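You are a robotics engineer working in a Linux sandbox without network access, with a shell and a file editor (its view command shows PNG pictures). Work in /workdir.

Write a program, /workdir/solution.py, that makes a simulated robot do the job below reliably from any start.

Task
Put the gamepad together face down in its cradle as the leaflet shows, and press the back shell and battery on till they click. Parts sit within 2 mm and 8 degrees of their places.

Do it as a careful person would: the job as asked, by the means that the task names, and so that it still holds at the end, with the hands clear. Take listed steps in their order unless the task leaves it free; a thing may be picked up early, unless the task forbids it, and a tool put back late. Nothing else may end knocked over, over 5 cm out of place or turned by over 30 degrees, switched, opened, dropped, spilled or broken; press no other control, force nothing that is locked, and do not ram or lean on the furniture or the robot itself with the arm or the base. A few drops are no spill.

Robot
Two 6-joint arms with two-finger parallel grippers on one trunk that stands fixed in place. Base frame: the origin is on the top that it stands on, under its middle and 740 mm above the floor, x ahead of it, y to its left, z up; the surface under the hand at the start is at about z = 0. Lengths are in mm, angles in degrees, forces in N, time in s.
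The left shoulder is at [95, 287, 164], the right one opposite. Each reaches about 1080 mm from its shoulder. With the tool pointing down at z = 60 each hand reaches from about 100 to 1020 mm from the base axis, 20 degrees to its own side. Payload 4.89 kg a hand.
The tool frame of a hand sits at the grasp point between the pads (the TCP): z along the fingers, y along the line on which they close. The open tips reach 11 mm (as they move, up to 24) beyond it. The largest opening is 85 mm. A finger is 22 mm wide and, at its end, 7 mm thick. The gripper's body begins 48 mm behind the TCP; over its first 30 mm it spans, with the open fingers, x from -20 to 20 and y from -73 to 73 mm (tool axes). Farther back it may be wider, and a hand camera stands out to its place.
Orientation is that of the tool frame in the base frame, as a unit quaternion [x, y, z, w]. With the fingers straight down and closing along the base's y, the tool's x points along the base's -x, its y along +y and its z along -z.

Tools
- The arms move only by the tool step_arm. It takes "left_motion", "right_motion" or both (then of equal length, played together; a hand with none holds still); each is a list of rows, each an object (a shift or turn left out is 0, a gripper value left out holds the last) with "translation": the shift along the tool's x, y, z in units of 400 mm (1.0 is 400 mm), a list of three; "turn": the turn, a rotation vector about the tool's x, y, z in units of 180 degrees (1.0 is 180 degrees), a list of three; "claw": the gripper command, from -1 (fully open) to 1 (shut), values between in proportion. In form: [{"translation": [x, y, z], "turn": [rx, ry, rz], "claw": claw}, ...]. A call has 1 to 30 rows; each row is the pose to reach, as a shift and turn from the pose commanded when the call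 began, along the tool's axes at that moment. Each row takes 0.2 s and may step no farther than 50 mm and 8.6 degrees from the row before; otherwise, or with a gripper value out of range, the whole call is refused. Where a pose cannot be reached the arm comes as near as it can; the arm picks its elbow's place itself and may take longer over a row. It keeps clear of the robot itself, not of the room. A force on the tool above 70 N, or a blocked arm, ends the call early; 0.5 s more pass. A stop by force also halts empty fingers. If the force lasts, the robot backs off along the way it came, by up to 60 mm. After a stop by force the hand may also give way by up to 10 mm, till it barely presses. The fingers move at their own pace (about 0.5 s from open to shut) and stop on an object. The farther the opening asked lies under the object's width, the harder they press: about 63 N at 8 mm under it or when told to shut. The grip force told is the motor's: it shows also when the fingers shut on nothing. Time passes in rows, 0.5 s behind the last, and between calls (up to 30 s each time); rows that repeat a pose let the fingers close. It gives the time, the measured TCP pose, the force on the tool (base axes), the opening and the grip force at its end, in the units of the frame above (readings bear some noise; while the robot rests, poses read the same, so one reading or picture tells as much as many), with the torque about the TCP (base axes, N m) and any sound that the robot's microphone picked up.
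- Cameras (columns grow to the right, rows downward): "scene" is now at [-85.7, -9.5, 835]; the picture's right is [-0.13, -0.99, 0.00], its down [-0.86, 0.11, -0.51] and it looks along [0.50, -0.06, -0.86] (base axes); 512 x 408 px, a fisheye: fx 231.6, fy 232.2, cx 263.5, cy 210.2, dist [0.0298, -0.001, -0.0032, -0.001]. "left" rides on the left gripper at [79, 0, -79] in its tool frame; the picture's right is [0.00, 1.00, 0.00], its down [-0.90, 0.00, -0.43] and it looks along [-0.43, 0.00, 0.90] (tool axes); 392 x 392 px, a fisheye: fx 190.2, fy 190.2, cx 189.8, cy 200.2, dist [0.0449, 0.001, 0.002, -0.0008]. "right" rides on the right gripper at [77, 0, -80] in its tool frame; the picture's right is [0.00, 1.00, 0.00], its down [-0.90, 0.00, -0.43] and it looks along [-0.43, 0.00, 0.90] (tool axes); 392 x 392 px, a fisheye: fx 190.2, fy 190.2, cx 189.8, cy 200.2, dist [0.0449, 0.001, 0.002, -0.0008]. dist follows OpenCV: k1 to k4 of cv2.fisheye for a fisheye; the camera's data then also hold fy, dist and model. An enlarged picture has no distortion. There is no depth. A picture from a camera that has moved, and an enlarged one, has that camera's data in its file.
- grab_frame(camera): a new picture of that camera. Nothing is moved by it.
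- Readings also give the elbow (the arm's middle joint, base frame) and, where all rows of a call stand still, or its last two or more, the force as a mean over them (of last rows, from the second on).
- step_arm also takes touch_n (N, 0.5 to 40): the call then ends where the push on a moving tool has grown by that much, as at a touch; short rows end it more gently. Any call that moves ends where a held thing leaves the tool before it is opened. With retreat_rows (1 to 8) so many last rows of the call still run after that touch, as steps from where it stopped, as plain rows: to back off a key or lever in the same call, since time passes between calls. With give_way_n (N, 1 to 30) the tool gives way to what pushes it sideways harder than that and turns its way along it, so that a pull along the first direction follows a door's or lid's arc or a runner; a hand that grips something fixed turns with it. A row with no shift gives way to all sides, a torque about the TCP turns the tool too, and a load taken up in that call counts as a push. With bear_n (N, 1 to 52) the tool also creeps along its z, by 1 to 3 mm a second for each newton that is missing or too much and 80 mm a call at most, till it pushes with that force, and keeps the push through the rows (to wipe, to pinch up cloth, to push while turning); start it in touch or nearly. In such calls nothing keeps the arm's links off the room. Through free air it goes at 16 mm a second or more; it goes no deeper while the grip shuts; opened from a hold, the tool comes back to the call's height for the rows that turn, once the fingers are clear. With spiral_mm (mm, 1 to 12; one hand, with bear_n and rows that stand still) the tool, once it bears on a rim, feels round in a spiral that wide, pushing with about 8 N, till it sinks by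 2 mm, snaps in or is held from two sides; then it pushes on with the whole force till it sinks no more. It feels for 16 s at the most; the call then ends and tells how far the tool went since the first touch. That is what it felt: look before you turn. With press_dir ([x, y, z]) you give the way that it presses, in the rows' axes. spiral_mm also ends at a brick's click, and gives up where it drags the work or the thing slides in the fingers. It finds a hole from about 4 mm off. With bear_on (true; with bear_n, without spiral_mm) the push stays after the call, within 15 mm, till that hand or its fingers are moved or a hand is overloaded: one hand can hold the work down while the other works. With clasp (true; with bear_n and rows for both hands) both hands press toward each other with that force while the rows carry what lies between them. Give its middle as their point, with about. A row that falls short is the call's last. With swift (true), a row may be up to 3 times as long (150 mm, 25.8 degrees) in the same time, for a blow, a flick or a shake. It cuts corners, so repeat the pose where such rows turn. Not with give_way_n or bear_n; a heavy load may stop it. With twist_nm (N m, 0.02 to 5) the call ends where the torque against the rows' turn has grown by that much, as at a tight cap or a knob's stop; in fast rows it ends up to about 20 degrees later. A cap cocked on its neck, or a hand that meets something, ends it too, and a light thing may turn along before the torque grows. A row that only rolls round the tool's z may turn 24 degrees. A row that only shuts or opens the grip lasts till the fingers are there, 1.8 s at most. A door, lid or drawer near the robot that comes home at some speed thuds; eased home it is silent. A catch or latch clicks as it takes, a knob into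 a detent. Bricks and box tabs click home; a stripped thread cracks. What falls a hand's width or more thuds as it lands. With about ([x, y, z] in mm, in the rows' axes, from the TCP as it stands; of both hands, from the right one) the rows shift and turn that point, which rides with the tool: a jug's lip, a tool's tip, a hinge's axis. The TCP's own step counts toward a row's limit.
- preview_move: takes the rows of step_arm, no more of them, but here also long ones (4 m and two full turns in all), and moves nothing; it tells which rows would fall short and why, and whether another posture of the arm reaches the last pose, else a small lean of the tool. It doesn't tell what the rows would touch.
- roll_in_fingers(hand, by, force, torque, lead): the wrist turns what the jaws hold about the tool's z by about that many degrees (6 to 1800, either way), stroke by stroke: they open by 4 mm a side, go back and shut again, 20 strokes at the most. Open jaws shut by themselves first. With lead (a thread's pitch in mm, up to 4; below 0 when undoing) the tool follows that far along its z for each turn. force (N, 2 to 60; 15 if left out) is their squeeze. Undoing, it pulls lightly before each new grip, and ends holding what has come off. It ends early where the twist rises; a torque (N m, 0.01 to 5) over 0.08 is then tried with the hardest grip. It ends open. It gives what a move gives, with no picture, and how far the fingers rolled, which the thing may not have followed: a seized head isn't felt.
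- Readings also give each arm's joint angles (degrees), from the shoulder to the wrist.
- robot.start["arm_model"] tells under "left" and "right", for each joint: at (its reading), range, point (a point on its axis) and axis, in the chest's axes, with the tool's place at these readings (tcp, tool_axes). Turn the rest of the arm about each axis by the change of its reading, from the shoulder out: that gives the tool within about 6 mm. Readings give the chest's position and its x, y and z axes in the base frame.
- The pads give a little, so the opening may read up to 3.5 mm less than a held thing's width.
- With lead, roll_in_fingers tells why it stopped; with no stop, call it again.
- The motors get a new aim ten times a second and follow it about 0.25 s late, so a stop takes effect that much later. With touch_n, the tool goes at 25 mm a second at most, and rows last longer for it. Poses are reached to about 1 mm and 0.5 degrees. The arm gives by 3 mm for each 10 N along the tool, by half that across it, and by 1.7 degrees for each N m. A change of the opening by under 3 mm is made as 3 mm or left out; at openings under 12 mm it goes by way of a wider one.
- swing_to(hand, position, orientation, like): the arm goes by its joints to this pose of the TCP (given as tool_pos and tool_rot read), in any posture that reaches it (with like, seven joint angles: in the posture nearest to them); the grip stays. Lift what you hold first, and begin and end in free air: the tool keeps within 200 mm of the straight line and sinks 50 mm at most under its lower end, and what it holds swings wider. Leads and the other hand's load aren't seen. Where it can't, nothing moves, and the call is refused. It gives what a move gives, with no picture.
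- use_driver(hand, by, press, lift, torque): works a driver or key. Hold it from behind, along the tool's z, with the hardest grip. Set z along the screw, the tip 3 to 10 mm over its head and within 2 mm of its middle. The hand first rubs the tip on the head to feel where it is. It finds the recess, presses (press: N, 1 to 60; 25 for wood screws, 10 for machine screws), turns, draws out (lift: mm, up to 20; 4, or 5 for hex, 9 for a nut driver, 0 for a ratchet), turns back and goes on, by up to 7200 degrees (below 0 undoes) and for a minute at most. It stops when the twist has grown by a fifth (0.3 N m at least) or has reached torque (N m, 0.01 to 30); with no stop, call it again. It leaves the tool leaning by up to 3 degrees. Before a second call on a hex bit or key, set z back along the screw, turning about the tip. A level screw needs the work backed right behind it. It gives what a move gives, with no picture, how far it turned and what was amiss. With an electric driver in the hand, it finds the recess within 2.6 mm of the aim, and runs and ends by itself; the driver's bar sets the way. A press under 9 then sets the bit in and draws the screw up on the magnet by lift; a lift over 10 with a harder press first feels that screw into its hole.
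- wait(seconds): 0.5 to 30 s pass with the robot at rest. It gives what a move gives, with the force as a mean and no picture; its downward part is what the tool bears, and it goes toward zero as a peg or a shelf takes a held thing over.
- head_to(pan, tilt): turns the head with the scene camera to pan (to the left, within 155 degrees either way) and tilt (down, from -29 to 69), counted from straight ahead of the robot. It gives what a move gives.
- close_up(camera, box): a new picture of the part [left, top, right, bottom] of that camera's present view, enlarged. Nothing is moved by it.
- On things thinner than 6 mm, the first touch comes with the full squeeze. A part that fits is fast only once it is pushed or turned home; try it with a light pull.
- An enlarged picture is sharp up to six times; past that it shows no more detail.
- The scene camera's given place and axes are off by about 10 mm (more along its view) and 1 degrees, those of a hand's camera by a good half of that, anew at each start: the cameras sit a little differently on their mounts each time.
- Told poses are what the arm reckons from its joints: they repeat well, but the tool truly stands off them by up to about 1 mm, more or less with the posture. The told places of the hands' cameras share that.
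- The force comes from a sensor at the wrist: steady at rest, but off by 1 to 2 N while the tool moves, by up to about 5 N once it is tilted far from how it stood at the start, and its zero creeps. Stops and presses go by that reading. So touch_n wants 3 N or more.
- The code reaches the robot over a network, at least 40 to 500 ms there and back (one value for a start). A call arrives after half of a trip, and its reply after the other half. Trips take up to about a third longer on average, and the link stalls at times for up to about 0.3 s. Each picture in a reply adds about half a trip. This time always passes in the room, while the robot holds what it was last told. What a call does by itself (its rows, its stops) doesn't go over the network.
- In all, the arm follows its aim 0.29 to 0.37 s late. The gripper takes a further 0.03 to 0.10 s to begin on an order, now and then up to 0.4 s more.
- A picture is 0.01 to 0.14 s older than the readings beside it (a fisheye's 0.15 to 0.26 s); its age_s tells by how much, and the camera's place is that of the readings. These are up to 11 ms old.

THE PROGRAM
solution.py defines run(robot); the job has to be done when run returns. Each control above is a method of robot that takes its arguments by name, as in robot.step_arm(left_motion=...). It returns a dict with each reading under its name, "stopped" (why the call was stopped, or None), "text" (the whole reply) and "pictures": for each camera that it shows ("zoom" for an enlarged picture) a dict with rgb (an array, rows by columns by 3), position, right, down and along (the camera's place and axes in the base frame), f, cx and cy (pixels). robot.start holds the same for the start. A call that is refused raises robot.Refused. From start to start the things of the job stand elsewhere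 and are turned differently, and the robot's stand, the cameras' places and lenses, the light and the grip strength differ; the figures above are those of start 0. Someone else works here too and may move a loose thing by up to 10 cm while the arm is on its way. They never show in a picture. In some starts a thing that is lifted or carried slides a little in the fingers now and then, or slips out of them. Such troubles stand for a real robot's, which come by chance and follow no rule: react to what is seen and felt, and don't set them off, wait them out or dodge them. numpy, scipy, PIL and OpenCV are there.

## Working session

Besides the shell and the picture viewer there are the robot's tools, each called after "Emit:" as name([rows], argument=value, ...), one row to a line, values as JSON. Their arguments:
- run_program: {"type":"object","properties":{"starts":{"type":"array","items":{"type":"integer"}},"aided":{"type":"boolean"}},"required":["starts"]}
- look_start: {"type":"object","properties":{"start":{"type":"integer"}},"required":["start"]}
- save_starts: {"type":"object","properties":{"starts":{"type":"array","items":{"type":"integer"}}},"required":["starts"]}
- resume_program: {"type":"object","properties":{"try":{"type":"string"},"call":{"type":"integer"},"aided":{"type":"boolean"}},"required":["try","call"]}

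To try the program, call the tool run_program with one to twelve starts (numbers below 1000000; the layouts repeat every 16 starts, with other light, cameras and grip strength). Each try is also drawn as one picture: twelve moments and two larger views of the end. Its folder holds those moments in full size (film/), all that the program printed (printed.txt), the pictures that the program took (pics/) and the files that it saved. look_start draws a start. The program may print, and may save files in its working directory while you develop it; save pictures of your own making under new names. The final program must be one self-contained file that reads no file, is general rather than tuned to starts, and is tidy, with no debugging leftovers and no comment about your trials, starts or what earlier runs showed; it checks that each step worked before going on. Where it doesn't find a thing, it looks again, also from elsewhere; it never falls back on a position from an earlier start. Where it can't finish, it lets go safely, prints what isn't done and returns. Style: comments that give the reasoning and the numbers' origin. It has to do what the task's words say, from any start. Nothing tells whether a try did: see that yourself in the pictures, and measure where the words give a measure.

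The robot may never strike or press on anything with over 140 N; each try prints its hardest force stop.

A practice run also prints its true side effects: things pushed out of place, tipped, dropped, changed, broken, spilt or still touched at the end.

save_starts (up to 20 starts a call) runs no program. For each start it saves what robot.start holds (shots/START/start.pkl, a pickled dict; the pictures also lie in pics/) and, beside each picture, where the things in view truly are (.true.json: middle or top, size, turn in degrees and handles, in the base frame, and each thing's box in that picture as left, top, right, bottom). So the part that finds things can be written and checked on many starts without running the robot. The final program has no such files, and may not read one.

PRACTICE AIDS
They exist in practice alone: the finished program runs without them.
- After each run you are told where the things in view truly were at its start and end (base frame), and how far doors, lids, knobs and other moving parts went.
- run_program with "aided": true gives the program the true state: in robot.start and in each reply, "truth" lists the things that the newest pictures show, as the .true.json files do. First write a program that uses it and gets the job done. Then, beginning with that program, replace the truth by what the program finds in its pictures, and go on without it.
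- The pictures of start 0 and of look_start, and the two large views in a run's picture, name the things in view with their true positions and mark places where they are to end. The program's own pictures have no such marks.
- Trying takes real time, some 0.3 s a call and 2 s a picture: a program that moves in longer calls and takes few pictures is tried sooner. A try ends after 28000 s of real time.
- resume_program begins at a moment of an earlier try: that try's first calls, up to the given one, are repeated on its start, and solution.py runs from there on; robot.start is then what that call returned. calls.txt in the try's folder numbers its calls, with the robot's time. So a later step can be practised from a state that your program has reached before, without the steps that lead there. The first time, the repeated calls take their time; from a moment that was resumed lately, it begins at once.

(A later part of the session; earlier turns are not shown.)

```bash
cd /workdir && cat final.sh; cat build.sh; ./final.sh; echo rc $?; wc -l solution.py && sed -n 1,420p solution.py
```

```text
#!/bin/bash
# final.sh: solution.py without the debugging lines
cd /workdir; export LC_ALL=C
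cat $(ls src/[a-z]*_*.py | grep -v aa_debug) | grep -v '^ *\(note\|keep\)(\|#D$' > solution.py
python3 -m py_compile solution.py; grep -n "note(\|keep(\|_tb\|shown(" solution.py
#!/bin/bash
# build.sh [test file]: src parts + test run() -> solution.py ; without argument uses src/z_run.py
cd /workdir; export LC_ALL=C
if [ -n "$1" ]; then cat src/[a-y]*_*.py "$@" > solution.py; else cat src/[a-z]*_*.py > solution.py; fi
python3 -m py_compile solution.py
rc 1
2515 solution.py
"""Puts the gamepad together face down in its cradle, in the order of its leaflet.

The parts leave only tenths of a millimetre in their holes, which is less than the cameras and the
arm are off. So the right hand's camera is first calibrated on the cradle, and each part is then

1. found in a survey of the bench, and made sure of by fitting its shape to close views from three sides,
2. gripped so that the fingers have room both where it lies and at its seat; one that has toppled is
   first set upright,
3. measured in the fingers together with the shell under it, which takes the arm's error out,
4. lowered by touch, and tried a little aside where it meets a rim,
5. looked at in its seat. The back shell and the battery are pressed till they are heard to click.

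A part that has been moved, or has slid or slipped in the fingers, is sought and taken again.
"""

import copy
import functools
import itertools
import re

import cv2
import numpy as np
from scipy.optimize import least_squares
from scipy.spatial.transform import Rotation

# ---------------------------------------------------------------------------
# Geometry. Lengths are in mm, angles in degrees, poses are 4x4 matrices.
# ---------------------------------------------------------------------------

X, Y, Z = np.eye(3)


def unit(v):
    v = np.asarray(v, float)
    return v / (np.linalg.norm(v, axis=-1, keepdims=True) + 1e-12)


def rot(axis, degrees=None):
    """Rotation about an axis, or by a rotation vector in degrees."""
    vector = np.asarray(axis, float) if degrees is None else unit(axis) * degrees
    return cv2.Rodrigues(np.radians(vector))[0]


def rotvec(R):
    return np.degrees(Rotation.from_matrix(R).as_rotvec())


def pose(p=(0, 0, 0), R=None):
    T = np.eye(4)
    T[:3, 3] = p
    if R is not None:
        T[:3, :3] = R
    return T


def inv(T):
    return pose(-T[:3, :3].T @ T[:3, 3], T[:3, :3].T)


def apply(T, points):
    return np.asarray(points, float) @ T[:3, :3].T + T[:3, 3]


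def shifted(T, by):
    return pose(T[:3, 3] + by, T[:3, :3])


def nudged(T, pivot, change):
    """The pose shifted by change[:3], and turned about the pivot by the rotation vector change[3:]."""
    R = rot(change[3:])
    return pose(pivot + change[:3] + R @ (T[:3, 3] - pivot), R @ T[:3, :3])


def turned(T, pivot, turn):
    return nudged(T, pivot, np.r_[0, 0, 0, turn])


def flat(x, y, z, yaw=0.0):
    return pose((x, y, z), rot(Z, yaw))


def heading(v):
    return np.degrees(np.arctan2(v[1], v[0]))


def bearing(azimuth, tilt):
    """The direction that is tilted so far from straight up, toward that azimuth."""
    return rot(Z, azimuth) @ rot(Y, tilt) @ Z


def angle_between(a, b):
    return np.degrees(np.arccos(np.clip(unit(a) @ unit(b), -1, 1)))


def distance(A, B):
    return np.linalg.norm(A[:3, 3] - B[:3, 3])


def level_distance(a, b):
    return np.linalg.norm(a[:2] - b[:2])


def turn_between(A, B):
    return np.linalg.norm(rotvec(A[:3, :3] @ B[:3, :3].T))


def tilt_of(T):
    return angle_between(T[:3, 2], Z)


def wrap(degrees, period=360.0):
    return (degrees + period / 2) % period - period / 2


def turn_onto(a, b):
    """The least rotation that takes direction a to direction b."""
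    axis = np.cross(a, b)
    if np.linalg.norm(axis) < 1e-9:
        axis = np.cross(a, X if abs(unit(a)[0]) < 0.9 else Y)
    return rot(axis, angle_between(a, b))


def levelled(T):
    return pose(T[:3, 3], turn_onto(T[:3, 2], Z) @ T[:3, :3])


def overturned(T, height):
    """The pose of a thing of that height that lies in the same place, but upside down."""
    return T @ pose(height * Z, rot(X, 180))


def arc(cx, cy, r, start, end):
    a = np.radians(np.linspace(start, end, max(2, int(abs(end - start) / 10) + 1)))
    return np.stack([cx + r * np.cos(a), cy + r * np.sin(a)], 1)


def circle(cx, cy, r):
    return arc(cx, cy, r, 0, 360)[:-1]


def rectangle(x0, x1, y0, y1, r=0.0):
    if not r:
        return np.array([[x1, y1], [x0, y1], [x0, y0], [x1, y0]], float)
    return np.vstack([arc(x1 - r, y1 - r, r, 0, 90), arc(x0 + r, y1 - r, r, 90, 180),
                      arc(x0 + r, y0 + r, r, 180, 270), arc(x1 - r, y0 + r, r, 270, 360)])


def cross(cx, cy, length, width):
    a, b = length / 2, width / 2
    arm = np.array([[a, -b], [a, b], [b, b]])
    return np.vstack([arm @ rot(Z, 90 * k)[:2, :2].T for k in range(4)]) + [cx, cy]


def mirrored(half):
    """The whole outline from its half at y > 0, both running counter-clockwise."""
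    return np.vstack([half, half[::-1] * [1, -1]])


class Solid:
    """A part's shape as a stack of prisms (outline, z0, z1, holes), with points along its edges.

    Each edge point has a tangent and the normals of the two faces that meet there. From these
    and a voxel copy of the shape follows which of the points a camera sees.
    spacing: of the edge points; fillet: the radius to which its edges are rounded.
    """

    def __init__(self, prisms, spacing=1.0, voxel=0.25, fillet=0.0):
        self.prisms = [(np.asarray(p[0], float), p[1], p[2], p[3] if len(p) > 3 else []) for p in prisms]
        self.corners = np.vstack([np.c_[outline, np.full(len(outline), z)]
                                  for outline, z0, z1, _ in self.prisms for z in (z0, z1)])
        self.low, self.high = self.corners.min(0), self.corners.max(0)
        self.middle = (self.low + self.high) / 2
        self.radius = np.linalg.norm(self.corners - self.middle, axis=1).max()
        self.voxel, self.fillet = voxel, fillet
        self._fill_voxels()
        edges = []
        for outline, z0, z1, holes in self.prisms:
            for contour in [outline] + [np.asarray(h, float)[::-1] for h in holes]:
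                edges += self._edges_of(contour, z0, z1, spacing)
        self.points, self.tangents, self.face_a, self.face_b, self.smooth = map(np.concatenate, zip(*edges))
        self.outside = self.points + 1.6 * voxel * unit(self.face_a + self.face_b)
        # Where two prisms meet flush or in a hollow corner, there is no edge to be seen.
        aside = 1.3 * voxel * (self.face_a - self.face_b) * ~self.smooth[:, None]
        exposed = ~(self.contains(self.outside) | self.contains(self.points + aside)
                    & aside.any(1) | self.contains(self.points - aside) & aside.any(1))
        for name in ('points', 'tangents', 'face_a', 'face_b', 'smooth', 'outside'):
            setattr(self, name, getattr(self, name)[exposed])

    def _fill_voxels(self):
        self.origin = self.low - 2 * self.voxel
        size = np.ceil((self.high - self.origin) / self.voxel).astype(int) + 3
        self.filled = np.zeros(size, bool)
        heights = self.origin[2] + self.voxel * np.arange(size[2])
        for outline, z0, z1, holes in self.prisms:
            layer = np.zeros(size[:2], np.uint8)
            for value, contour in [(1, outline)] + [(0, h) for h in holes]:
                cells = (np.asarray(contour) - self.origin[:2]) / self.voxel
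                cv2.fillPoly(layer, [np.round(cells[:, ::-1] * 16).astype(np.int32)], value, shift=4)
            self.filled[:, :, (heights >= z0) & (heights <= z1)] |= layer[:, :, None] > 0

    @staticmethod
    def _edges_of(contour, z0, z1, spacing):
        sides = np.roll(contour, -1, 0) - contour
        lengths = np.linalg.norm(sides, axis=1)
        contour, sides, lengths = (a[lengths > 1e-6] for a in (contour, sides, lengths))
        tangents = np.c_[unit(sides), np.zeros(len(sides))]
        normals = np.cross(tangents, Z)
        ends = np.cumsum(lengths)
        count = max(8, int(ends[-1] / spacing))
        along = (np.arange(count) + 0.5) * ends[-1] / count
        k = np.searchsorted(ends, along)
        xy = contour[k] + sides[k] * (1 - (ends[k] - along) / lengths[k])[:, None]
        edges = [(np.c_[xy, np.full(count, z)], tangents[k], normals[k], np.tile(up * Z, (count, 1)),
                  np.zeros(count, bool)) for z, up in ((z1, 1), (z0, -1))]
        # Upright edges: corners, and on round walls the lines that can become the outline.
        rungs = max(1, int((z1 - z0) / spacing))
        heights = z0 + (np.arange(rungs) + 0.5) * (z1 - z0) / rungs
        before = np.roll(normals, 1, 0)
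        k = np.repeat(np.arange(len(contour)), rungs)
        smooth = (normals * before).sum(1) > np.cos(np.radians(35))
        edges.append((np.c_[contour[k], np.tile(heights, len(contour))], np.tile(Z, (len(k), 1)),
                      normals[k], before[k], smooth[k]))
        return edges

    def contains(self, points):
        cells = np.round((points - self.origin) / self.voxel).astype(np.int32)
        np.clip(cells, 0, np.array(self.filled.shape) - 1, out=cells)
        return self.filled[cells[..., 0], cells[..., 1], cells[..., 2]]

    def hides(self, points, eye):
        """Whether this solid lies between each point and the eye (both in its own frame)."""
        rays = unit(eye - points)
        with np.errstate(divide='ignore', invalid='ignore'):
            a, b = (self.low - points) / rays, (self.high - points) / rays
        near = np.maximum(np.nanmax(np.minimum(a, b), axis=1), 0)
        far = np.nanmin(np.maximum(a, b), axis=1)
        through = np.nonzero(far > near)[0]
        hidden = np.zeros(len(points), bool)
        if len(through):
            steps = near[through, None] + np.linspace(0, 1, 32) * (far - near)[through, None]
            hidden[through] = self.contains(points[through, None] + steps[..., None] * rays[through, None]).any(1)
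        return hidden

    def seen_from(self, eye):
        """Indices of the edge points seen from the eye, and which of them lie on an outline."""
        rays = eye - self.points
        front_a, front_b = (rays * self.face_a).sum(1) > 0, (rays * self.face_b).sum(1) > 0
        outline = front_a != front_b
        k = np.nonzero(outline | (front_a & ~self.smooth))[0]
        k = k[~self.hides(self.outside[k], eye)]
        return k, outline[k]

    def rounded(self, k, outline, eye):
        """Where these edge points appear from the eye, given that the edges are rounded."""
        if not self.fillet:
            return self.points[k]
        corner = self.face_a[k] + self.face_b[k]
        grazed = unit(np.cross(self.tangents[k], eye - self.points[k]))
        grazed *= np.sign((grazed * corner).sum(1, keepdims=True))
        shift = np.where(outline[:, None], grazed, unit(corner)) - corner
        return self.points[k] + self.fillet * shift * ~self.smooth[k, None]


# ---------------------------------------------------------------------------
# The hand's shape
# ---------------------------------------------------------------------------

def tip_depth(opening):
    """How far the finger tips reach beyond the TCP.

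    They swing on links 57 mm long, from the robot's 11 mm when open to its 24 mm when shut.
    """
    return np.sqrt(57.15 ** 2 - (opening / 2 - 5.3) ** 2) - 32.3


def finger_boxes(opening):
    """Boxes (low and high corner in tool axes) round the two pads, their backings, links and knuckles.

    The pads' 22 by 7 mm and the knuckles' span are the robot's data; the rest is sized from pictures of the hand.
    """
    tip, half = tip_depth(opening), opening / 2
    boxes = []
    for low, high in (((-11, half, tip - 38), (11, half + 7.5, tip)),
                      ((-7.5, half + 7.5, tip - 38), (7.5, half + 14.5, tip - 6)),
                      ((-19, min(half + 2, 12), -60), (19, half + 35, tip - 36)),
                      ((-20, 0, -90), (20, 64.5 + opening / 10, -46))):
        boxes += [(np.array(low), np.array(high)),
                  (np.array([low[0], -high[1], low[2]]), np.array([high[0], -low[1], high[2]]))]
    return boxes


# The gripper's body, the box on its back and the camera's housing.
BODY_BOXES = [(np.array(low), np.array(high)) for low, high in (
    ((-42, -45, -200), (42, 45, -76)), ((-64, -24, -128), (-40, 24, -76)), ((68, -20, -118), (107, 20, -76)))]


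# ---------------------------------------------------------------------------
# The kit. Its sizes are measured, to a few tenths of a millimetre, from enlarged pictures of the parts.
# Each part's frame is as it lies in the cradle: x toward the shoulder keys, y to the left, z = 0 under it.
# ---------------------------------------------------------------------------

ROUND_OF_FOUR = np.array([(12.5, 0), (-12.5, 0), (0, 12.5), (0, -12.5)])    # the coloured buttons, and a pad's domes
PAD_THICKNESS = 2.9    # of a contact pad without its domes
BOARD_TOP = 10.0       # the kit board's thickness
CRADLE_FLOOR = 8.0     # over the kit board, as is
CRADLE_LEDGE = 13.0    # the ledge on which the face shell lies


def shell_outline(grow=0.0):
    return mirrored(np.vstack([arc(25, 62, 14 + grow, 0, 90), arc(-3, 62, 14 + grow, 90, 110),
                               arc(-15, 52, 24 + grow, 78, 248), arc(-26.9, 20.6, 9.9 - grow, 68, 0)]))


def face_shell():
    holes = [circle(6 + dx, 48 + dy, 6) for dx, dy in ROUND_OF_FOUR]
    home = [circle(18, 0, 6), rectangle(-5.6, -0.4, 3.7, 14.3), rectangle(-5.6, -0.4, -14.3, -3.7)]
    plus = [cross(6, -48, 24.6, 8.6)]
    wall = np.vstack([[[39, 54.5]], shell_outline(), [[39, -54.5], [37, -54.5]], shell_outline(-2)[::-1], [[37, 54.5]]])
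    # The floor, the wall with its gaps for the shoulder keys, the bosses round the holes, and two hooks.
    prisms = [(shell_outline(), 0, 2.5, holes + home + plus),
              (wall, 2.5, 10.2), (rectangle(37, 39, -25, 25), 2.5, 10.2),
              (circle(6, 48, 21), 2.5, 5.4, holes), (rectangle(-12, 28, -19, 19), 2.5, 5.4, home),
              (circle(6, -48, 17), 2.5, 5.4, plus),
              (rectangle(35.2, 36.7, -5, 5), 2.5, 14), (rectangle(-14.7, -13.2, -5, 5), 2.5, 14)]
    # On each side: a motor's ring, the circuit board's post and pin, a key's rib, a hook, and a pad's four pins.
    for s in (1, -1):
        prisms += [(circle(-26.3, 52.8 * s, 9.2), 2.5, 8, [circle(-26.3, 52.8 * s, 8)]),
                   (circle(18, 15 * s, 3.5), 5, 15), (circle(18, 15 * s, 1.7), 15, 20),
                   (rectangle(29, 30.6, 40 * s - 10, 40 * s + 10), 2.5, 8),
                   (rectangle(7, 17, 73 * s - 0.75, 73 * s + 0.75), 2.5, 14)]
        prisms += [(circle(6 + dx, 48 * s + dy, 1.6), 2.5, 14.5) for dx in (14.2, -14.2) for dy in (14.2, -14.2)]
    return Solid(prisms, 1.5, 0.4)


def cradle():
    pocket = shell_outline(0.5)
    pocket = pocket[pocket[:, 1] > 28]
    cheek = np.vstack([[[39.5, 58], [48, 58]], arc(40, 78, 8, 0, 90), arc(-40, 78, 8, 90, 180), [[-48, 28]],
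                       pocket[::-1]])
    return Solid([(rectangle(-51.8, 51.8, -89.8, 89.8), 0, 7.6),
                  (rectangle(-48, 48, -86, 86, 8), 7.6, CRADLE_LEDGE, [shell_outline(-4)]),
                  (cheek, CRADLE_LEDGE, 19), ((cheek * [1, -1])[::-1], CRADLE_LEDGE, 19)], 1.5, 0.5)


def back_shell():
    battery_well = (rectangle(-7, 31, -31, 31, 1.5), 14, 18, [rectangle(-4.5, 28.5, -28.5, 28.5)])
    return Solid([(shell_outline(), 0, 14), battery_well], 1.5, 0.4)


def circuit_board():
    chips = [(rectangle(-2.5, 10.5, -45, -27), 1.6, 4), (rectangle(-13.5, -2.5, -5.5, 5.5), 1.6, 2.8)]
    plugs = [(rectangle(-17.5, -12.5, y - 4.5, y + 4.5), 1.6, 5) for y in (50, -50)]
    holes = [circle(10, y, 2.25) for y in (15, -15)]
    return Solid([(rectangle(-20, 20, -66, 66, 6), 0, 1.6, holes)] + chips + plugs, 1.0, 0.3)


def contact_pad():
    quarter = np.vstack([arc(0, 0, 21, -37, 37), arc(14.2, 14.2, 2.75, -30, -240)])
    outline = np.vstack([quarter @ rot(Z, 90 * k)[:2, :2].T for k in range(4)])
    # Of the four domes, only the black pills on top have clear edges.
    return Solid([(outline, 0, PAD_THICKNESS)] + [(circle(x, y, 2.7), 4.2, 4.7) for x, y in ROUND_OF_FOUR], 0.8, 0.25)


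def battery():
    return Solid([(rectangle(-16, 16, -28, 28, 2), 0, 14)], 1.0, 0.4, fillet=2.2)


def button():
    return Solid([(circle(0, 0, 4.7), 0, 0.9), (circle(0, 0, 5.8), 0.9, 8), (circle(0, 0, 7.03), 8, 13)], 0.8)


def motor():
    return Solid([(circle(0, 0, 6.4), 0, 1), (circle(0, 0, 7.53), 1, 13), (circle(0, 0, 6.02), 13, 18)], 0.8)


def cross_key():
    return Solid([(cross(0, 0, 22.6, 6.6), 0, 0.6), (cross(0, 0, 24, 7.9), 0.6, 8), (circle(0, 0, 14.5), 8, 11.5),
                  (circle(0, 0, 2.5), 12.6, 12.9)], 0.8)


def menu_strip():
    return Solid([(rectangle(-2, 2, 4.1, 13.9), 0, 7.9), (rectangle(-2, 2, -13.9, -4.1), 0, 7.9),
                  (rectangle(-6, 6, -15.95, 15.95), 7.9, 12)], 0.8, fillet=0.5)


def shoulder_key():
    flange, key = rectangle(-5.75, -0.65, -17.9, 17.9), rectangle(-0.65, 5.75, -14, 14)
    return Solid([(flange, 0, 9.9), (key, 0, 9.9)], 0.8, fillet=0.8)


class Pinch:
    """Two opposite faces to grip: the frame's y runs between them, and they span x and z in that frame.

    offsets: how far beside the pads' middle they may be held.
    cost: ranks them behind the part's widest and flattest faces, which hold it best.
    stub: whether they are so low that the finger tips have to stand on the part beside them.
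    """

    def __init__(self, width, x, z, frame=np.eye(4), offsets=(0, -2.5, 2.5, -5, 5, -7.5, 7.5), cost=0.0, stub=False):
        self.width, self.frame, self.offsets, self.cost, self.stub = width, frame, offsets, cost, stub
        self.patch = np.array([[a, 0, b] for a in np.linspace(*x, 9) for b in np.linspace(*z, 9)])


class Kind:
    """What a part looks like, how it can lie, how it can be gripped and how it goes in.

    colours: ranges of hue, saturation and value (against the table's white).
    spins: in how many turns about its z it is the same.
    rolls: the turns about its y in which it rests.
    depths: how far the finger tips may reach past the top of the faces that they grip.
    entry: how far over its seat it first meets its hole, pins or walls.
    drop: how far over its seat it may be let go, with those already guiding it.
    squeeze: how far under its width the fingers are told to close: the robot gives 20 N at 1 mm and 63 N at 8.
    top: the point at which it is pressed; proud: how far over its seat it may rest until it has clicked.
    stand: the height of the bars or the post on which it is laid out.
    berth: how much more room the fingers keep while they hold it.
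    """

    def __init__(self, name, solid, colours, spins, rolls, pinches, depths, entry, drop, squeeze=3.0,
                 top=None, proud=0.0, stand=0.0, berth=0.0):
```

Emit:
run_program(starts=[48007,160000])

```text
start 48007: the program ran to its end; ended at 1273 s after 741 calls; force stops 0; side effects: none; picture: runs/057_start48007/film.png
truly, at the start (base frame, mm): gamepad face shell middle [390.0, 195.0, 26.0], turned -90.0 degrees; cross key middle [174.0, 197.0, 6.0], turned -173.0 degrees; orange gamepad button middle [185.0, 315.0, 6.0], turned 135.0 degrees; green gamepad button middle [108.0, 215.0, 6.0], turned -107.0 degrees; pink gamepad button middle [129.0, 86.0, 6.0], turned 122.0 degrees; blue gamepad button middle [118.0, -29.0, 6.0], turned -137.0 degrees; menu key strip middle [281.0, 128.0, 16.0], turned 136.0 degrees; shoulder key middle [10.0, 119.0, 5.0], turned 85.0 degrees; shoulder key middle [172.0, 119.0, 6.0], turned 169.0 degrees; small vibration motor middle [326.0, 279.0, 19.0], turned 163.0 degrees; small vibration motor middle [170.0, 54.0, 9.0], turned 120.0 degrees; rubber contact pad middle [228.0, -145.0, 21.0], turned -90.0 degrees; rubber contact pad middle [228.0, -210.0, 21.0], turned -90.0 degrees; gamepad circuit board middle [300.0, -210.0, 23.0], turned -90.0 degrees; gamepad back shell middle [395.0, -210.0, 19.0], turned -90.0 degrees; clip-on battery middle [383.0, 42.0, 17.0], turned -25.0 degrees
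truly, at the end (base frame, mm): gamepad face shell middle [256.0, -10.0, 33.0], turned -90.0 degrees; cross key middle [261.0, -59.0, 26.0], turned 90.0 degrees; orange gamepad button middle [274.0, 37.0, 26.0], turned -1.0 degrees; green gamepad button middle [262.0, 50.0, 26.0], turned -83.0 degrees; pink gamepad button middle [249.0, 37.0, 26.0], turned -122.0 degrees; blue gamepad button middle [262.0, 25.0, 26.0], turned -138.0 degrees; menu key strip middle [253.0, -11.0, 27.0], turned -90.0 degrees; shoulder key middle [292.0, -51.0, 30.0], turned -91.0 degrees; shoulder key middle [292.0, 29.0, 30.0], turned -90.0 degrees; small vibration motor middle [229.0, -64.0, 34.0], turned -32.0 degrees; small vibration motor middle [229.0, 42.0, 34.0], turned -61.0 degrees; gamepad circuit board middle [263.0, -11.0, 41.0], turned -90.0 degrees; gamepad back shell middle [256.0, -10.0, 42.0], turned -90.0 degrees; clip-on battery middle [268.0, -11.0, 55.0], turned -90.0 degrees; gamepad kit board middle [320.0, -10.0, 10.0], turned -90.0 degrees; gamepad cradle middle [255.0, -10.0, 20.0], turned -90.0 degrees
The gamepad is put together; the back shell and the battery have clicked.

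start 160000: the program ran to its end; ended at 1481 s after 924 calls; force stops 0; side effects: none; picture: runs/057_start160000/film.png
truly, at the start (base frame, mm): gamepad face shell middle [390.0, 195.0, 26.0], turned -90.0 degrees; cross key middle [113.0, -76.0, 6.0], turned -121.0 degrees; orange gamepad button middle [143.0, 59.0, 6.0], turned -53.0 degrees; green gamepad button middle [108.0, 172.0, 6.0], turned -124.0 degrees; blue gamepad button middle [137.0, 135.0, 6.0], turned 45.0 degrees; menu key strip middle [275.0, 256.0, 16.0], turned 61.0 degrees; shoulder key middle [216.0, 168.0, 15.0], turned 82.0 degrees; shoulder key middle [350.0, 310.0, 6.0], turned -176.0 degrees; small vibration motor middle [258.0, 160.0, 19.0], turned 19.0 degrees; small vibration motor middle [159.0, 98.0, 9.0], turned -62.0 degrees; rubber contact pad middle [228.0, -145.0, 21.0], turned -90.0 degrees; rubber contact pad middle [228.0, -210.0, 21.0], turned -90.0 degrees; gamepad circuit board middle [300.0, -210.0, 23.0], turned -90.0 degrees; gamepad back shell middle [395.0, -210.0, 19.0], turned -90.0 degrees; clip-on battery middle [431.0, -19.0, 17.0], turned -115.0 degrees; gamepad leaflet middle [587.0, -78.0, 133.0], turned -89.0 degrees
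truly, at the end (base frame, mm): gamepad face shell middle [256.0, -10.0, 33.0], turned -90.0 degrees; cross key middle [261.0, -58.0, 26.0], turned 0.0 degrees; orange gamepad button middle [274.0, 37.0, 26.0], turned 95.0 degrees; green gamepad button middle [262.0, 50.0, 26.0], turned 74.0 degrees; blue gamepad button middle [262.0, 25.0, 26.0], turned -169.0 degrees; menu key strip middle [252.0, -10.0, 27.0], turned -90.0 degrees; shoulder key middle [292.0, 29.0, 30.0], turned -90.0 degrees; shoulder key middle [292.0, -51.0, 30.0], turned -90.0 degrees; small vibration motor middle [229.0, 43.0, 34.0], turned 169.0 degrees; small vibration motor middle [229.0, -63.0, 34.0], turned 88.0 degrees; rubber contact pad middle [261.0, 38.0, 35.0], turned -91.0 degrees; rubber contact pad middle [261.0, -58.0, 35.0], turned 90.0 degrees; gamepad circuit board middle [263.0, -10.0, 41.0], turned -91.0 degrees; gamepad back shell middle [256.0, -10.0, 42.0], turned -90.0 degrees; clip-on battery middle [267.0, -10.0, 55.0], turned -90.0 degrees; gamepad kit board middle [320.0, -10.0, 10.0], turned -90.0 degrees
battery: the battery does not go in
The gamepad is put together; the back shell and the battery have clicked.
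```

View /workdir/runs/057_start160000/film.png

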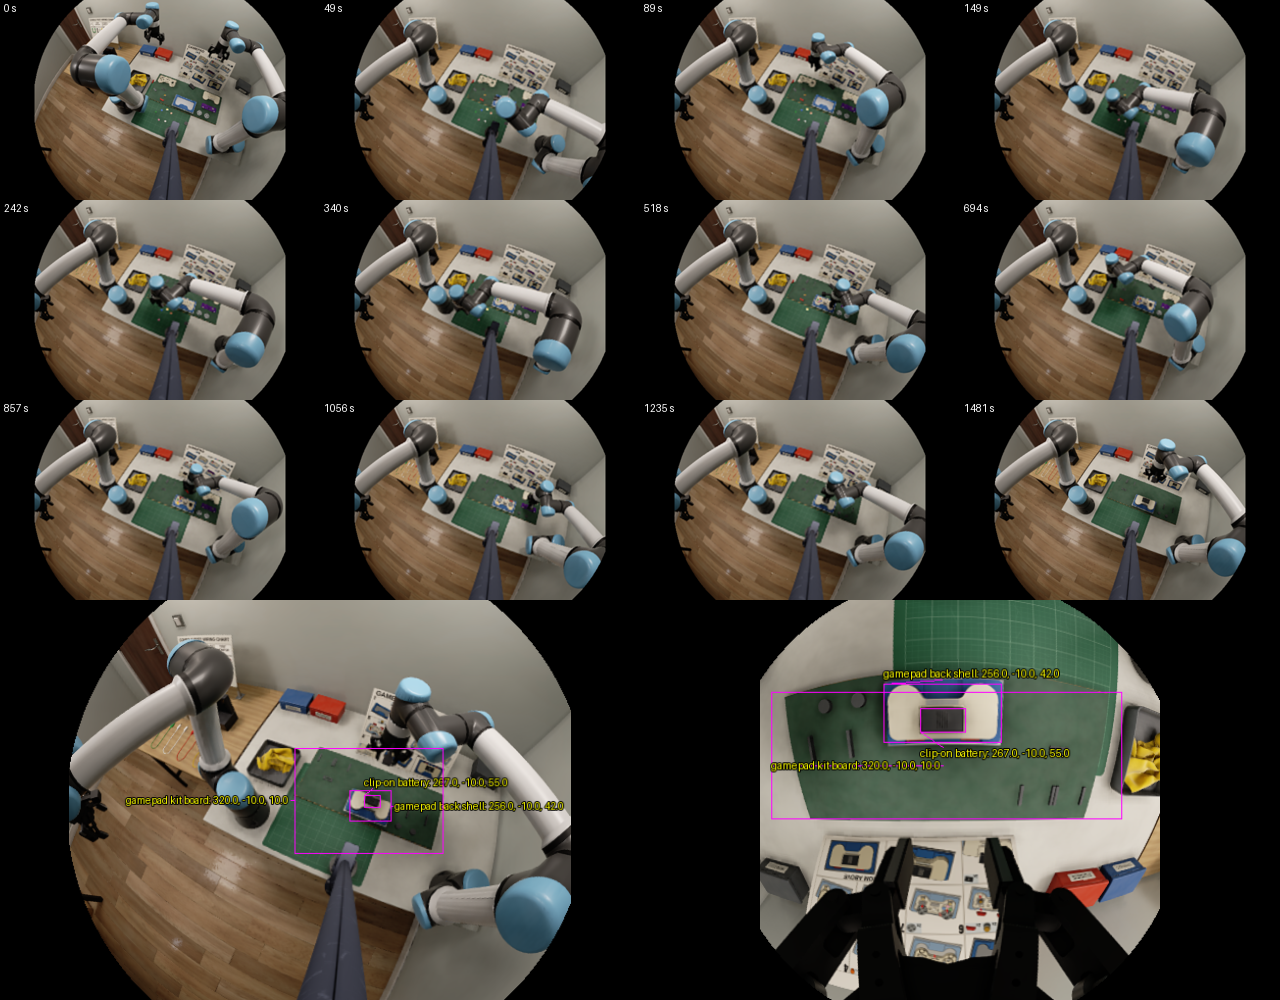

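```bash
cd /workdir && ls runs/057_start160000 runs/057_start160000/film; cat runs/057_start160000/printed.txt; tail -n 75 runs/057_start160000/calls.txt | cut -c1-220
```

```text
runs/057_start160000:
calls.txt
film
film.png
pics
printed.txt
solution.py

runs/057_start160000/film:
00_0s.png
01_49s.png
02_89s.png
03_149s.png
04_242s.png
05_340s.png
06_518s.png
07_694s.png
08_857s.png
09_1056s.png
10_1235s.png
11_1481s.png
battery: the battery does not go in
The gamepad is put together; the back shell and the battery have clicked.
850 1366.7 s step_arm
851 1367.7 s swing_to
852 1367.8 s close_up
853 1368.0 s close_up
854 1369.4 s step_arm
855 1370.8 s preview_move
856 1371.2 s preview_move
857 1376.0 s step_arm
858 1378.3 s step_arm
859 1379.3 s swing_to
860 1380.3 s step_arm
861 1382.2 s step_arm
862 1383.1 s swing_to
863 1384.5 s step_arm
864 1387.3 s step_arm
865 1388.7 s step_arm
866 1390.1 s step_arm
867 1392.7 s step_arm
868 1392.9 s preview_move
869 1395.1 s step_arm
870 1395.2 s close_up
871 1395.5 s preview_move
872 1397.7 s step_arm
873 1397.8 s close_up
874 1398.1 s preview_move
875 1400.3 s step_arm
876 1400.4 s close_up
877 1405.1 s preview_move
878 1407.5 s step_arm
879 1408.5 s swing_to
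880 1408.6 s close_up
881 1413.3 s step_arm
882 1414.7 s step_arm
883 1416.9 s step_arm
884 1417.1 s preview_move
885 1421.9 s step_arm
886 1424.3 s step_arm
887 1425.3 s swing_to
888 1425.5 s close_up
889 1425.7 s close_up
890 1427.1 s step_arm
891 1429.1 s step_arm
892 1430.1 s swing_to
893 1431.5 s step_arm
894 1433.7 s step_arm
895 1435.1 s step_arm
896 1436.5 s step_arm
897 1437.5 s swing_to
898 1438.9 s step_arm
899 1440.7 s step_arm
900 1442.1 s step_arm
901 1443.5 s step_arm
902 1444.5 s swing_to
903 1445.9 s step_arm
904 1447.7 s step_arm
905 1449.1 s step_arm
906 1450.5 s step_arm
907 1451.5 s swing_to
908 1452.9 s step_arm
909 1455.7 s step_arm
910 1456.9 s step_arm
911 1459.1 s step_arm
912 1459.2 s close_up
913 1459.4 s close_up
914 1460.3 s preview_move
915 1461.7 s step_arm
916 1464.4 s step_arm
917 1469.0 s step_arm
918 1470.6 s step_arm
919 1472.8 s step_arm
920 1473.8 s swing_to
921 1475.6 s step_arm
922 1476.5 s step_arm
923 1476.7 s preview_move
924 1480.5 s step_arm
```

```bash
cd /workdir && ls runs/057_start160000/pics | grep png | wc -l; ls runs/057_start160000/pics | grep png | tr '\n' ' ' | cut -c1-6000; cat dev.py
```

```text
189
000_left.png 000_right.png 000_scene.png 007_right.png 008_zoom.png 012_zoom.png 015_zoom.png 019_zoom.png 023_zoom.png 026_zoom.png 030_zoom.png 033_zoom.png 042_zoom.png 046_zoom.png 049_zoom.png 058_zoom.png 067_zoom.png 076_zoom.png 080_zoom.png 084_zoom.png 087_zoom.png 092_zoom.png 101_zoom.png 102_zoom.png 118_zoom.png 119_zoom.png 123_zoom.png 126_zoom.png 129_zoom.png 134_zoom.png 143_zoom.png 144_zoom.png 153_zoom.png 154_zoom.png 158_zoom.png 161_zoom.png 165_zoom.png 169_zoom.png 177_zoom.png 178_zoom.png 187_zoom.png 188_zoom.png 192_zoom.png 195_zoom.png 198_zoom.png 203_zoom.png 212_zoom.png 213_zoom.png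 222_zoom.png 223_zoom.png 226_zoom.png 232_zoom.png 235_zoom.png 239_zoom.png 248_zoom.png 249_zoom.png 258_zoom.png 259_zoom.png 262_zoom.png 266_zoom.png 274_zoom.png 278_zoom.png 286_zoom.png 287_zoom.png 296_zoom.png 297_zoom.png 300_zoom.png 304_zoom.png 307_zoom.png 311_zoom.png 320_zoom.png 321_zoom.png 330_zoom.png 331_zoom.png 334_zoom.png 337_zoom.png 341_zoom.png 347_zoom.png 352_zoom.png 357_zoom.png 358_zoom.png 377_zoom.png 378_zoom.png 382_zoom.png 386_zoom.png 389_zoom.png 393_zoom.png 402_zoom.png 403_zoom.png 411_zoom.png 412_zoom.png 415_zoom.png 418_zoom.png 422_zoom.png 426_zoom.png 435_zoom.png 436_zoom.png 445_zoom.png 446_zoom.png 449_zoom.png 452_zoom.png 455_zoom.png 460_zoom.png 468_zoom.png 469_zoom.png 477_zoom.png 478_zoom.png 482_zoom.png 485_zoom.png 488_zoom.png 492_zoom.png 511_zoom.png 514_zoom.png 517_zoom.png 521_zoom.png 540_zoom.png 543_zoom.png 546_zoom.png 550_zoom.png 558_zoom.png 559_zoom.png 577_zoom.png 578_zoom.png 581_zoom.png 582_zoom.png 585_zoom.png 589_zoom.png 592_zoom.png 596_zoom.png 603_zoom.png 604_zoom.png 612_zoom.png 613_zoom.png 622_zoom.png 623_zoom.png 626_zoom.png 630_zoom.png 633_zoom.png 637_zoom.png 640_zoom.png 643_zoom.png 651_zoom.png 654_zoom.png 657_zoom.png 662_zoom.png 670_zoom.png 671_zoom.png 679_zoom.png 680_zoom.png 683_zoom.png 684_zoom.png 687_zoom.png 690_zoom.png 693_zoom.png 698_zoom.png 705_zoom.png 706_zoom.png 724_zoom.png 725_zoom.png 728_zoom.png 729_zoom.png 732_zoom.png 735_zoom.png 739_zoom.png 743_zoom.png 750_zoom.png 751_zoom.png 759_zoom.png 760_zoom.png 774_zoom.png 777_zoom.png 780_zoom.png 784_zoom.png 791_zoom.png 792_zoom.png 822_zoom.png 823_zoom.png 862_zoom.png 863_zoom.png 913_zoom.png 914_zoom.png 932_zoom.png 935_zoom.png 938_zoom.png 942_zoom.png 950_zoom.png 951_zoom.png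 975_zoom.png 976_zoom.png 
import pickle,glob,time
import numpy as np
np.set_printoptions(precision=2,suppress=True,linewidth=170)
for f in sorted(glob.glob('/workdir/src/[a-y]*_*.py')): exec(compile(open(f).read(),f,'exec'))
def P(d):
    p=Picture(d,pose(d['position'],np.stack([d['right'],d['down'],d['along']],1)))
    if 'tool' in d: p.tool=pose(*d['tool']); p.opening=d.get('w',85)
    return p
def draw(p,items,s=2,g=1.0,crop=None,others=()):
    im=cv2.resize((255*(p.rgb/255.)**(1/g)).astype(np.uint8),None,fx=s,fy=s,interpolation=cv2.INTER_CUBIC)
    for solid,T in items:
        e=Edges(p,solid,T,others)
        if not len(e): continue
        for q,o in zip(p.project(apply(T,e.points)),e.outline):
            cv2.circle(im,tuple(np.round(((q+.5)*s-.5)*8).astype(int)),8,(255,0,0) if o else (0,128,255),-1,cv2.LINE_AA,3)
    if crop: c=int(crop*s); im=im[c:-c,c:-c]
    return im[::-1,::-1]
def save(n,im): cv2.imwrite('/workdir/v/'+n+'.png',np.ascontiguousarray(im[...,::-1]))
def tile(ims,n):
    h=max(i.shape[0] for i in ims); w=max(i.shape[1] for i in ims)
    ims=[np.pad(i,((0,h-i.shape[0]),(0,w-i.shape[1]),(0,0))) for i in ims]; ims+=[ims[0]*0]*(-len(ims)%n)
    return np.vstack([np.hstack(ims[i:i+n]) for i in range(0,len(ims),n)])
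def show(T): return '%s yaw %.1f tilt %.1f'%(T[:3,3],heading(T[:3,0]),tilt_of(T))
def dims(pics,solid,Ts,reaches=(1.5,1,.6,.4),groups=None,minn=12):
    """per edge group: shift (dx,dy,dz) and growth"""
    import copy
    if not isinstance(Ts,list): Ts=[Ts]*len(pics)
    for g in np.unique(solid.group):
        if g%3==2 or (groups and g not in groups): continue
        V=[(Edges(p,solid,T,keep=solid.group==g),T) for p,T in zip(pics,Ts)]; V=[(v,T) for v,T in V if len(v)>2]
        if sum(len(v) for v,_ in V)<minn: continue
        x=np.zeros(4)
        def setp(x):
            for v,T in V: v.points=solid.points[v.index]+x[:3]+x[3]*solid.face_a[v.index]
        def mis(x): setp(x); return np.concatenate([v.misses(T) for v,T in V])
        for r in reaches:
            setp(x)
            for v,T in V: v.match(T,r)
            h=mis(x); J=np.array([mis(x+.01*e)-h for e in np.eye(4)]).T/.01; w=np.concatenate([v.weights for v,_ in V])
            x=x+robust_step(h,J,w,r,0.05)
        h=mis(x); q=solid.points[solid.group==g]
        sup=(w*np.exp(-(h/.2)**2)).mean()
        if sup>.15 and abs(x).max()>.17: print(' %s c%.0f,%.0f z%.1f s%.0fx%.0f -> %.1f %.1f %.1f g%.2f s%.1f'%('T' if g%3==0 else 'B',*((q.max(0)+q.min(0))/2)[:2],q[0,2],*np.ptp(q,axis=0)[:2],*x,sup))
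def U(d):
    p=Picture(dict(rgb=cv2.imdecode(d['rgb'],1),f=d['f'][0],fy=d['f'][1],cx=d['centre'][0],cy=d['centre'][1],dist=d['dist'],model='fisheye' if d['dist'] is not None else ''),d['camera'])
    p.tool,p.opening,p.told=d['tool'],d['opening'],d['told']; return p
def Zp(run): return pickle.load(open(glob.glob('/workdir/runs/%03d_*/z.pkl'%run)[0],'rb'))
def Zs(run): return {int(f.split('start')[1].split('/')[0]):pickle.load(open(f,'rb')) for f in glob.glob('/workdir/runs/%03d_*/z.pkl'%run)}
def white_of(v):
    px=np.vstack([U(d).rgb.reshape(-1,3) for d in v['survey'][:3]]).astype(float)
    px=px[(px.max(1)<250)&(px.min(1)>.6*px.max(1))]; b=px.sum(1); return np.median(px[b>np.percentile(b,60)],0)
def UW(ds,w):
    o=[U(d) for d in ds]
    for p in o: p.white=w
    return o
def kind_of(n):
    for k in [*BUTTONS.values()]:
        if n.split()[0]==k.name.split()[0]: return k
    for w,k in (('strip',STRIP),('cross',CROSS),('motor',MOTOR),('shoulder',KEY),('contact',PAD),('circuit',CIRCUIT),('face',FACE),('back',BACK),('battery',BATTERY)):
        if w in n: return k
import hashlib,os
_IDX={}; VIEWS=False
def rundir(r):
    r=str(r); a=r.split(':'); return glob.glob('/workdir/runs/%03d_*%s'%(int(a[0]),'start'+a[1] if len(a)>1 else ''))[0]
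def pic_index(d):
    if d not in _IDX:
        f=d+'/index.pkl'
        if not os.path.exists(f): pickle.dump({hashlib.md5(np.ascontiguousarray(cv2.imread(p)[...,::-1]).tobytes()).hexdigest():p for p in glob.glob(d+'/pics/*.png')},open(f,'wb'))
        _IDX[d]=pickle.load(open(f,'rb'))
    return _IDX[d]
def K(run,n,VIEWS=False):
    """load kept things number n of run ('26:7')"""
    d=rundir(run); f=glob.glob(d+'/k%03d_*.pkl'%n)[0]; overs=[]
    class L(pickle.Unpickler):
        def persistent_load(self,p):
            if p[0]=='name': return eval(p[1],globals())
            if p[0]=='over':
                o=Overhead.__new__(Overhead); overs.append((o,p)); return o
            _,h,cam,f,c,dist,tool,opening,white=p
            q=Picture(dict(rgb=cv2.imread(pic_index(d)[h])[...,::-1],f=f[0],fy=f[1],cx=c[0],cy=c[1],dist=dist,model='fisheye' if dist is not None else ''),cam)
            q.tool,q.opening,q.white=tool,opening,white; q.file=pic_index(d)[h][-13:]; return q
    t=L(open(f,'rb')).load()
    b=next((x for x in t if isinstance(x,Bench)),None) or next((x.bench for x in t if isinstance(x,Fitter)),None)
    for o,p in overs if VIEWS else []: o.__init__(p[1],p[2]+p[3]/2,p[3]//2,b.board)
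    return t
def kept(run): print(' '.join(os.path.basename(f)[1:-4] for f in sorted(glob.glob(rundir(run)+'/k*.pkl'))))
```

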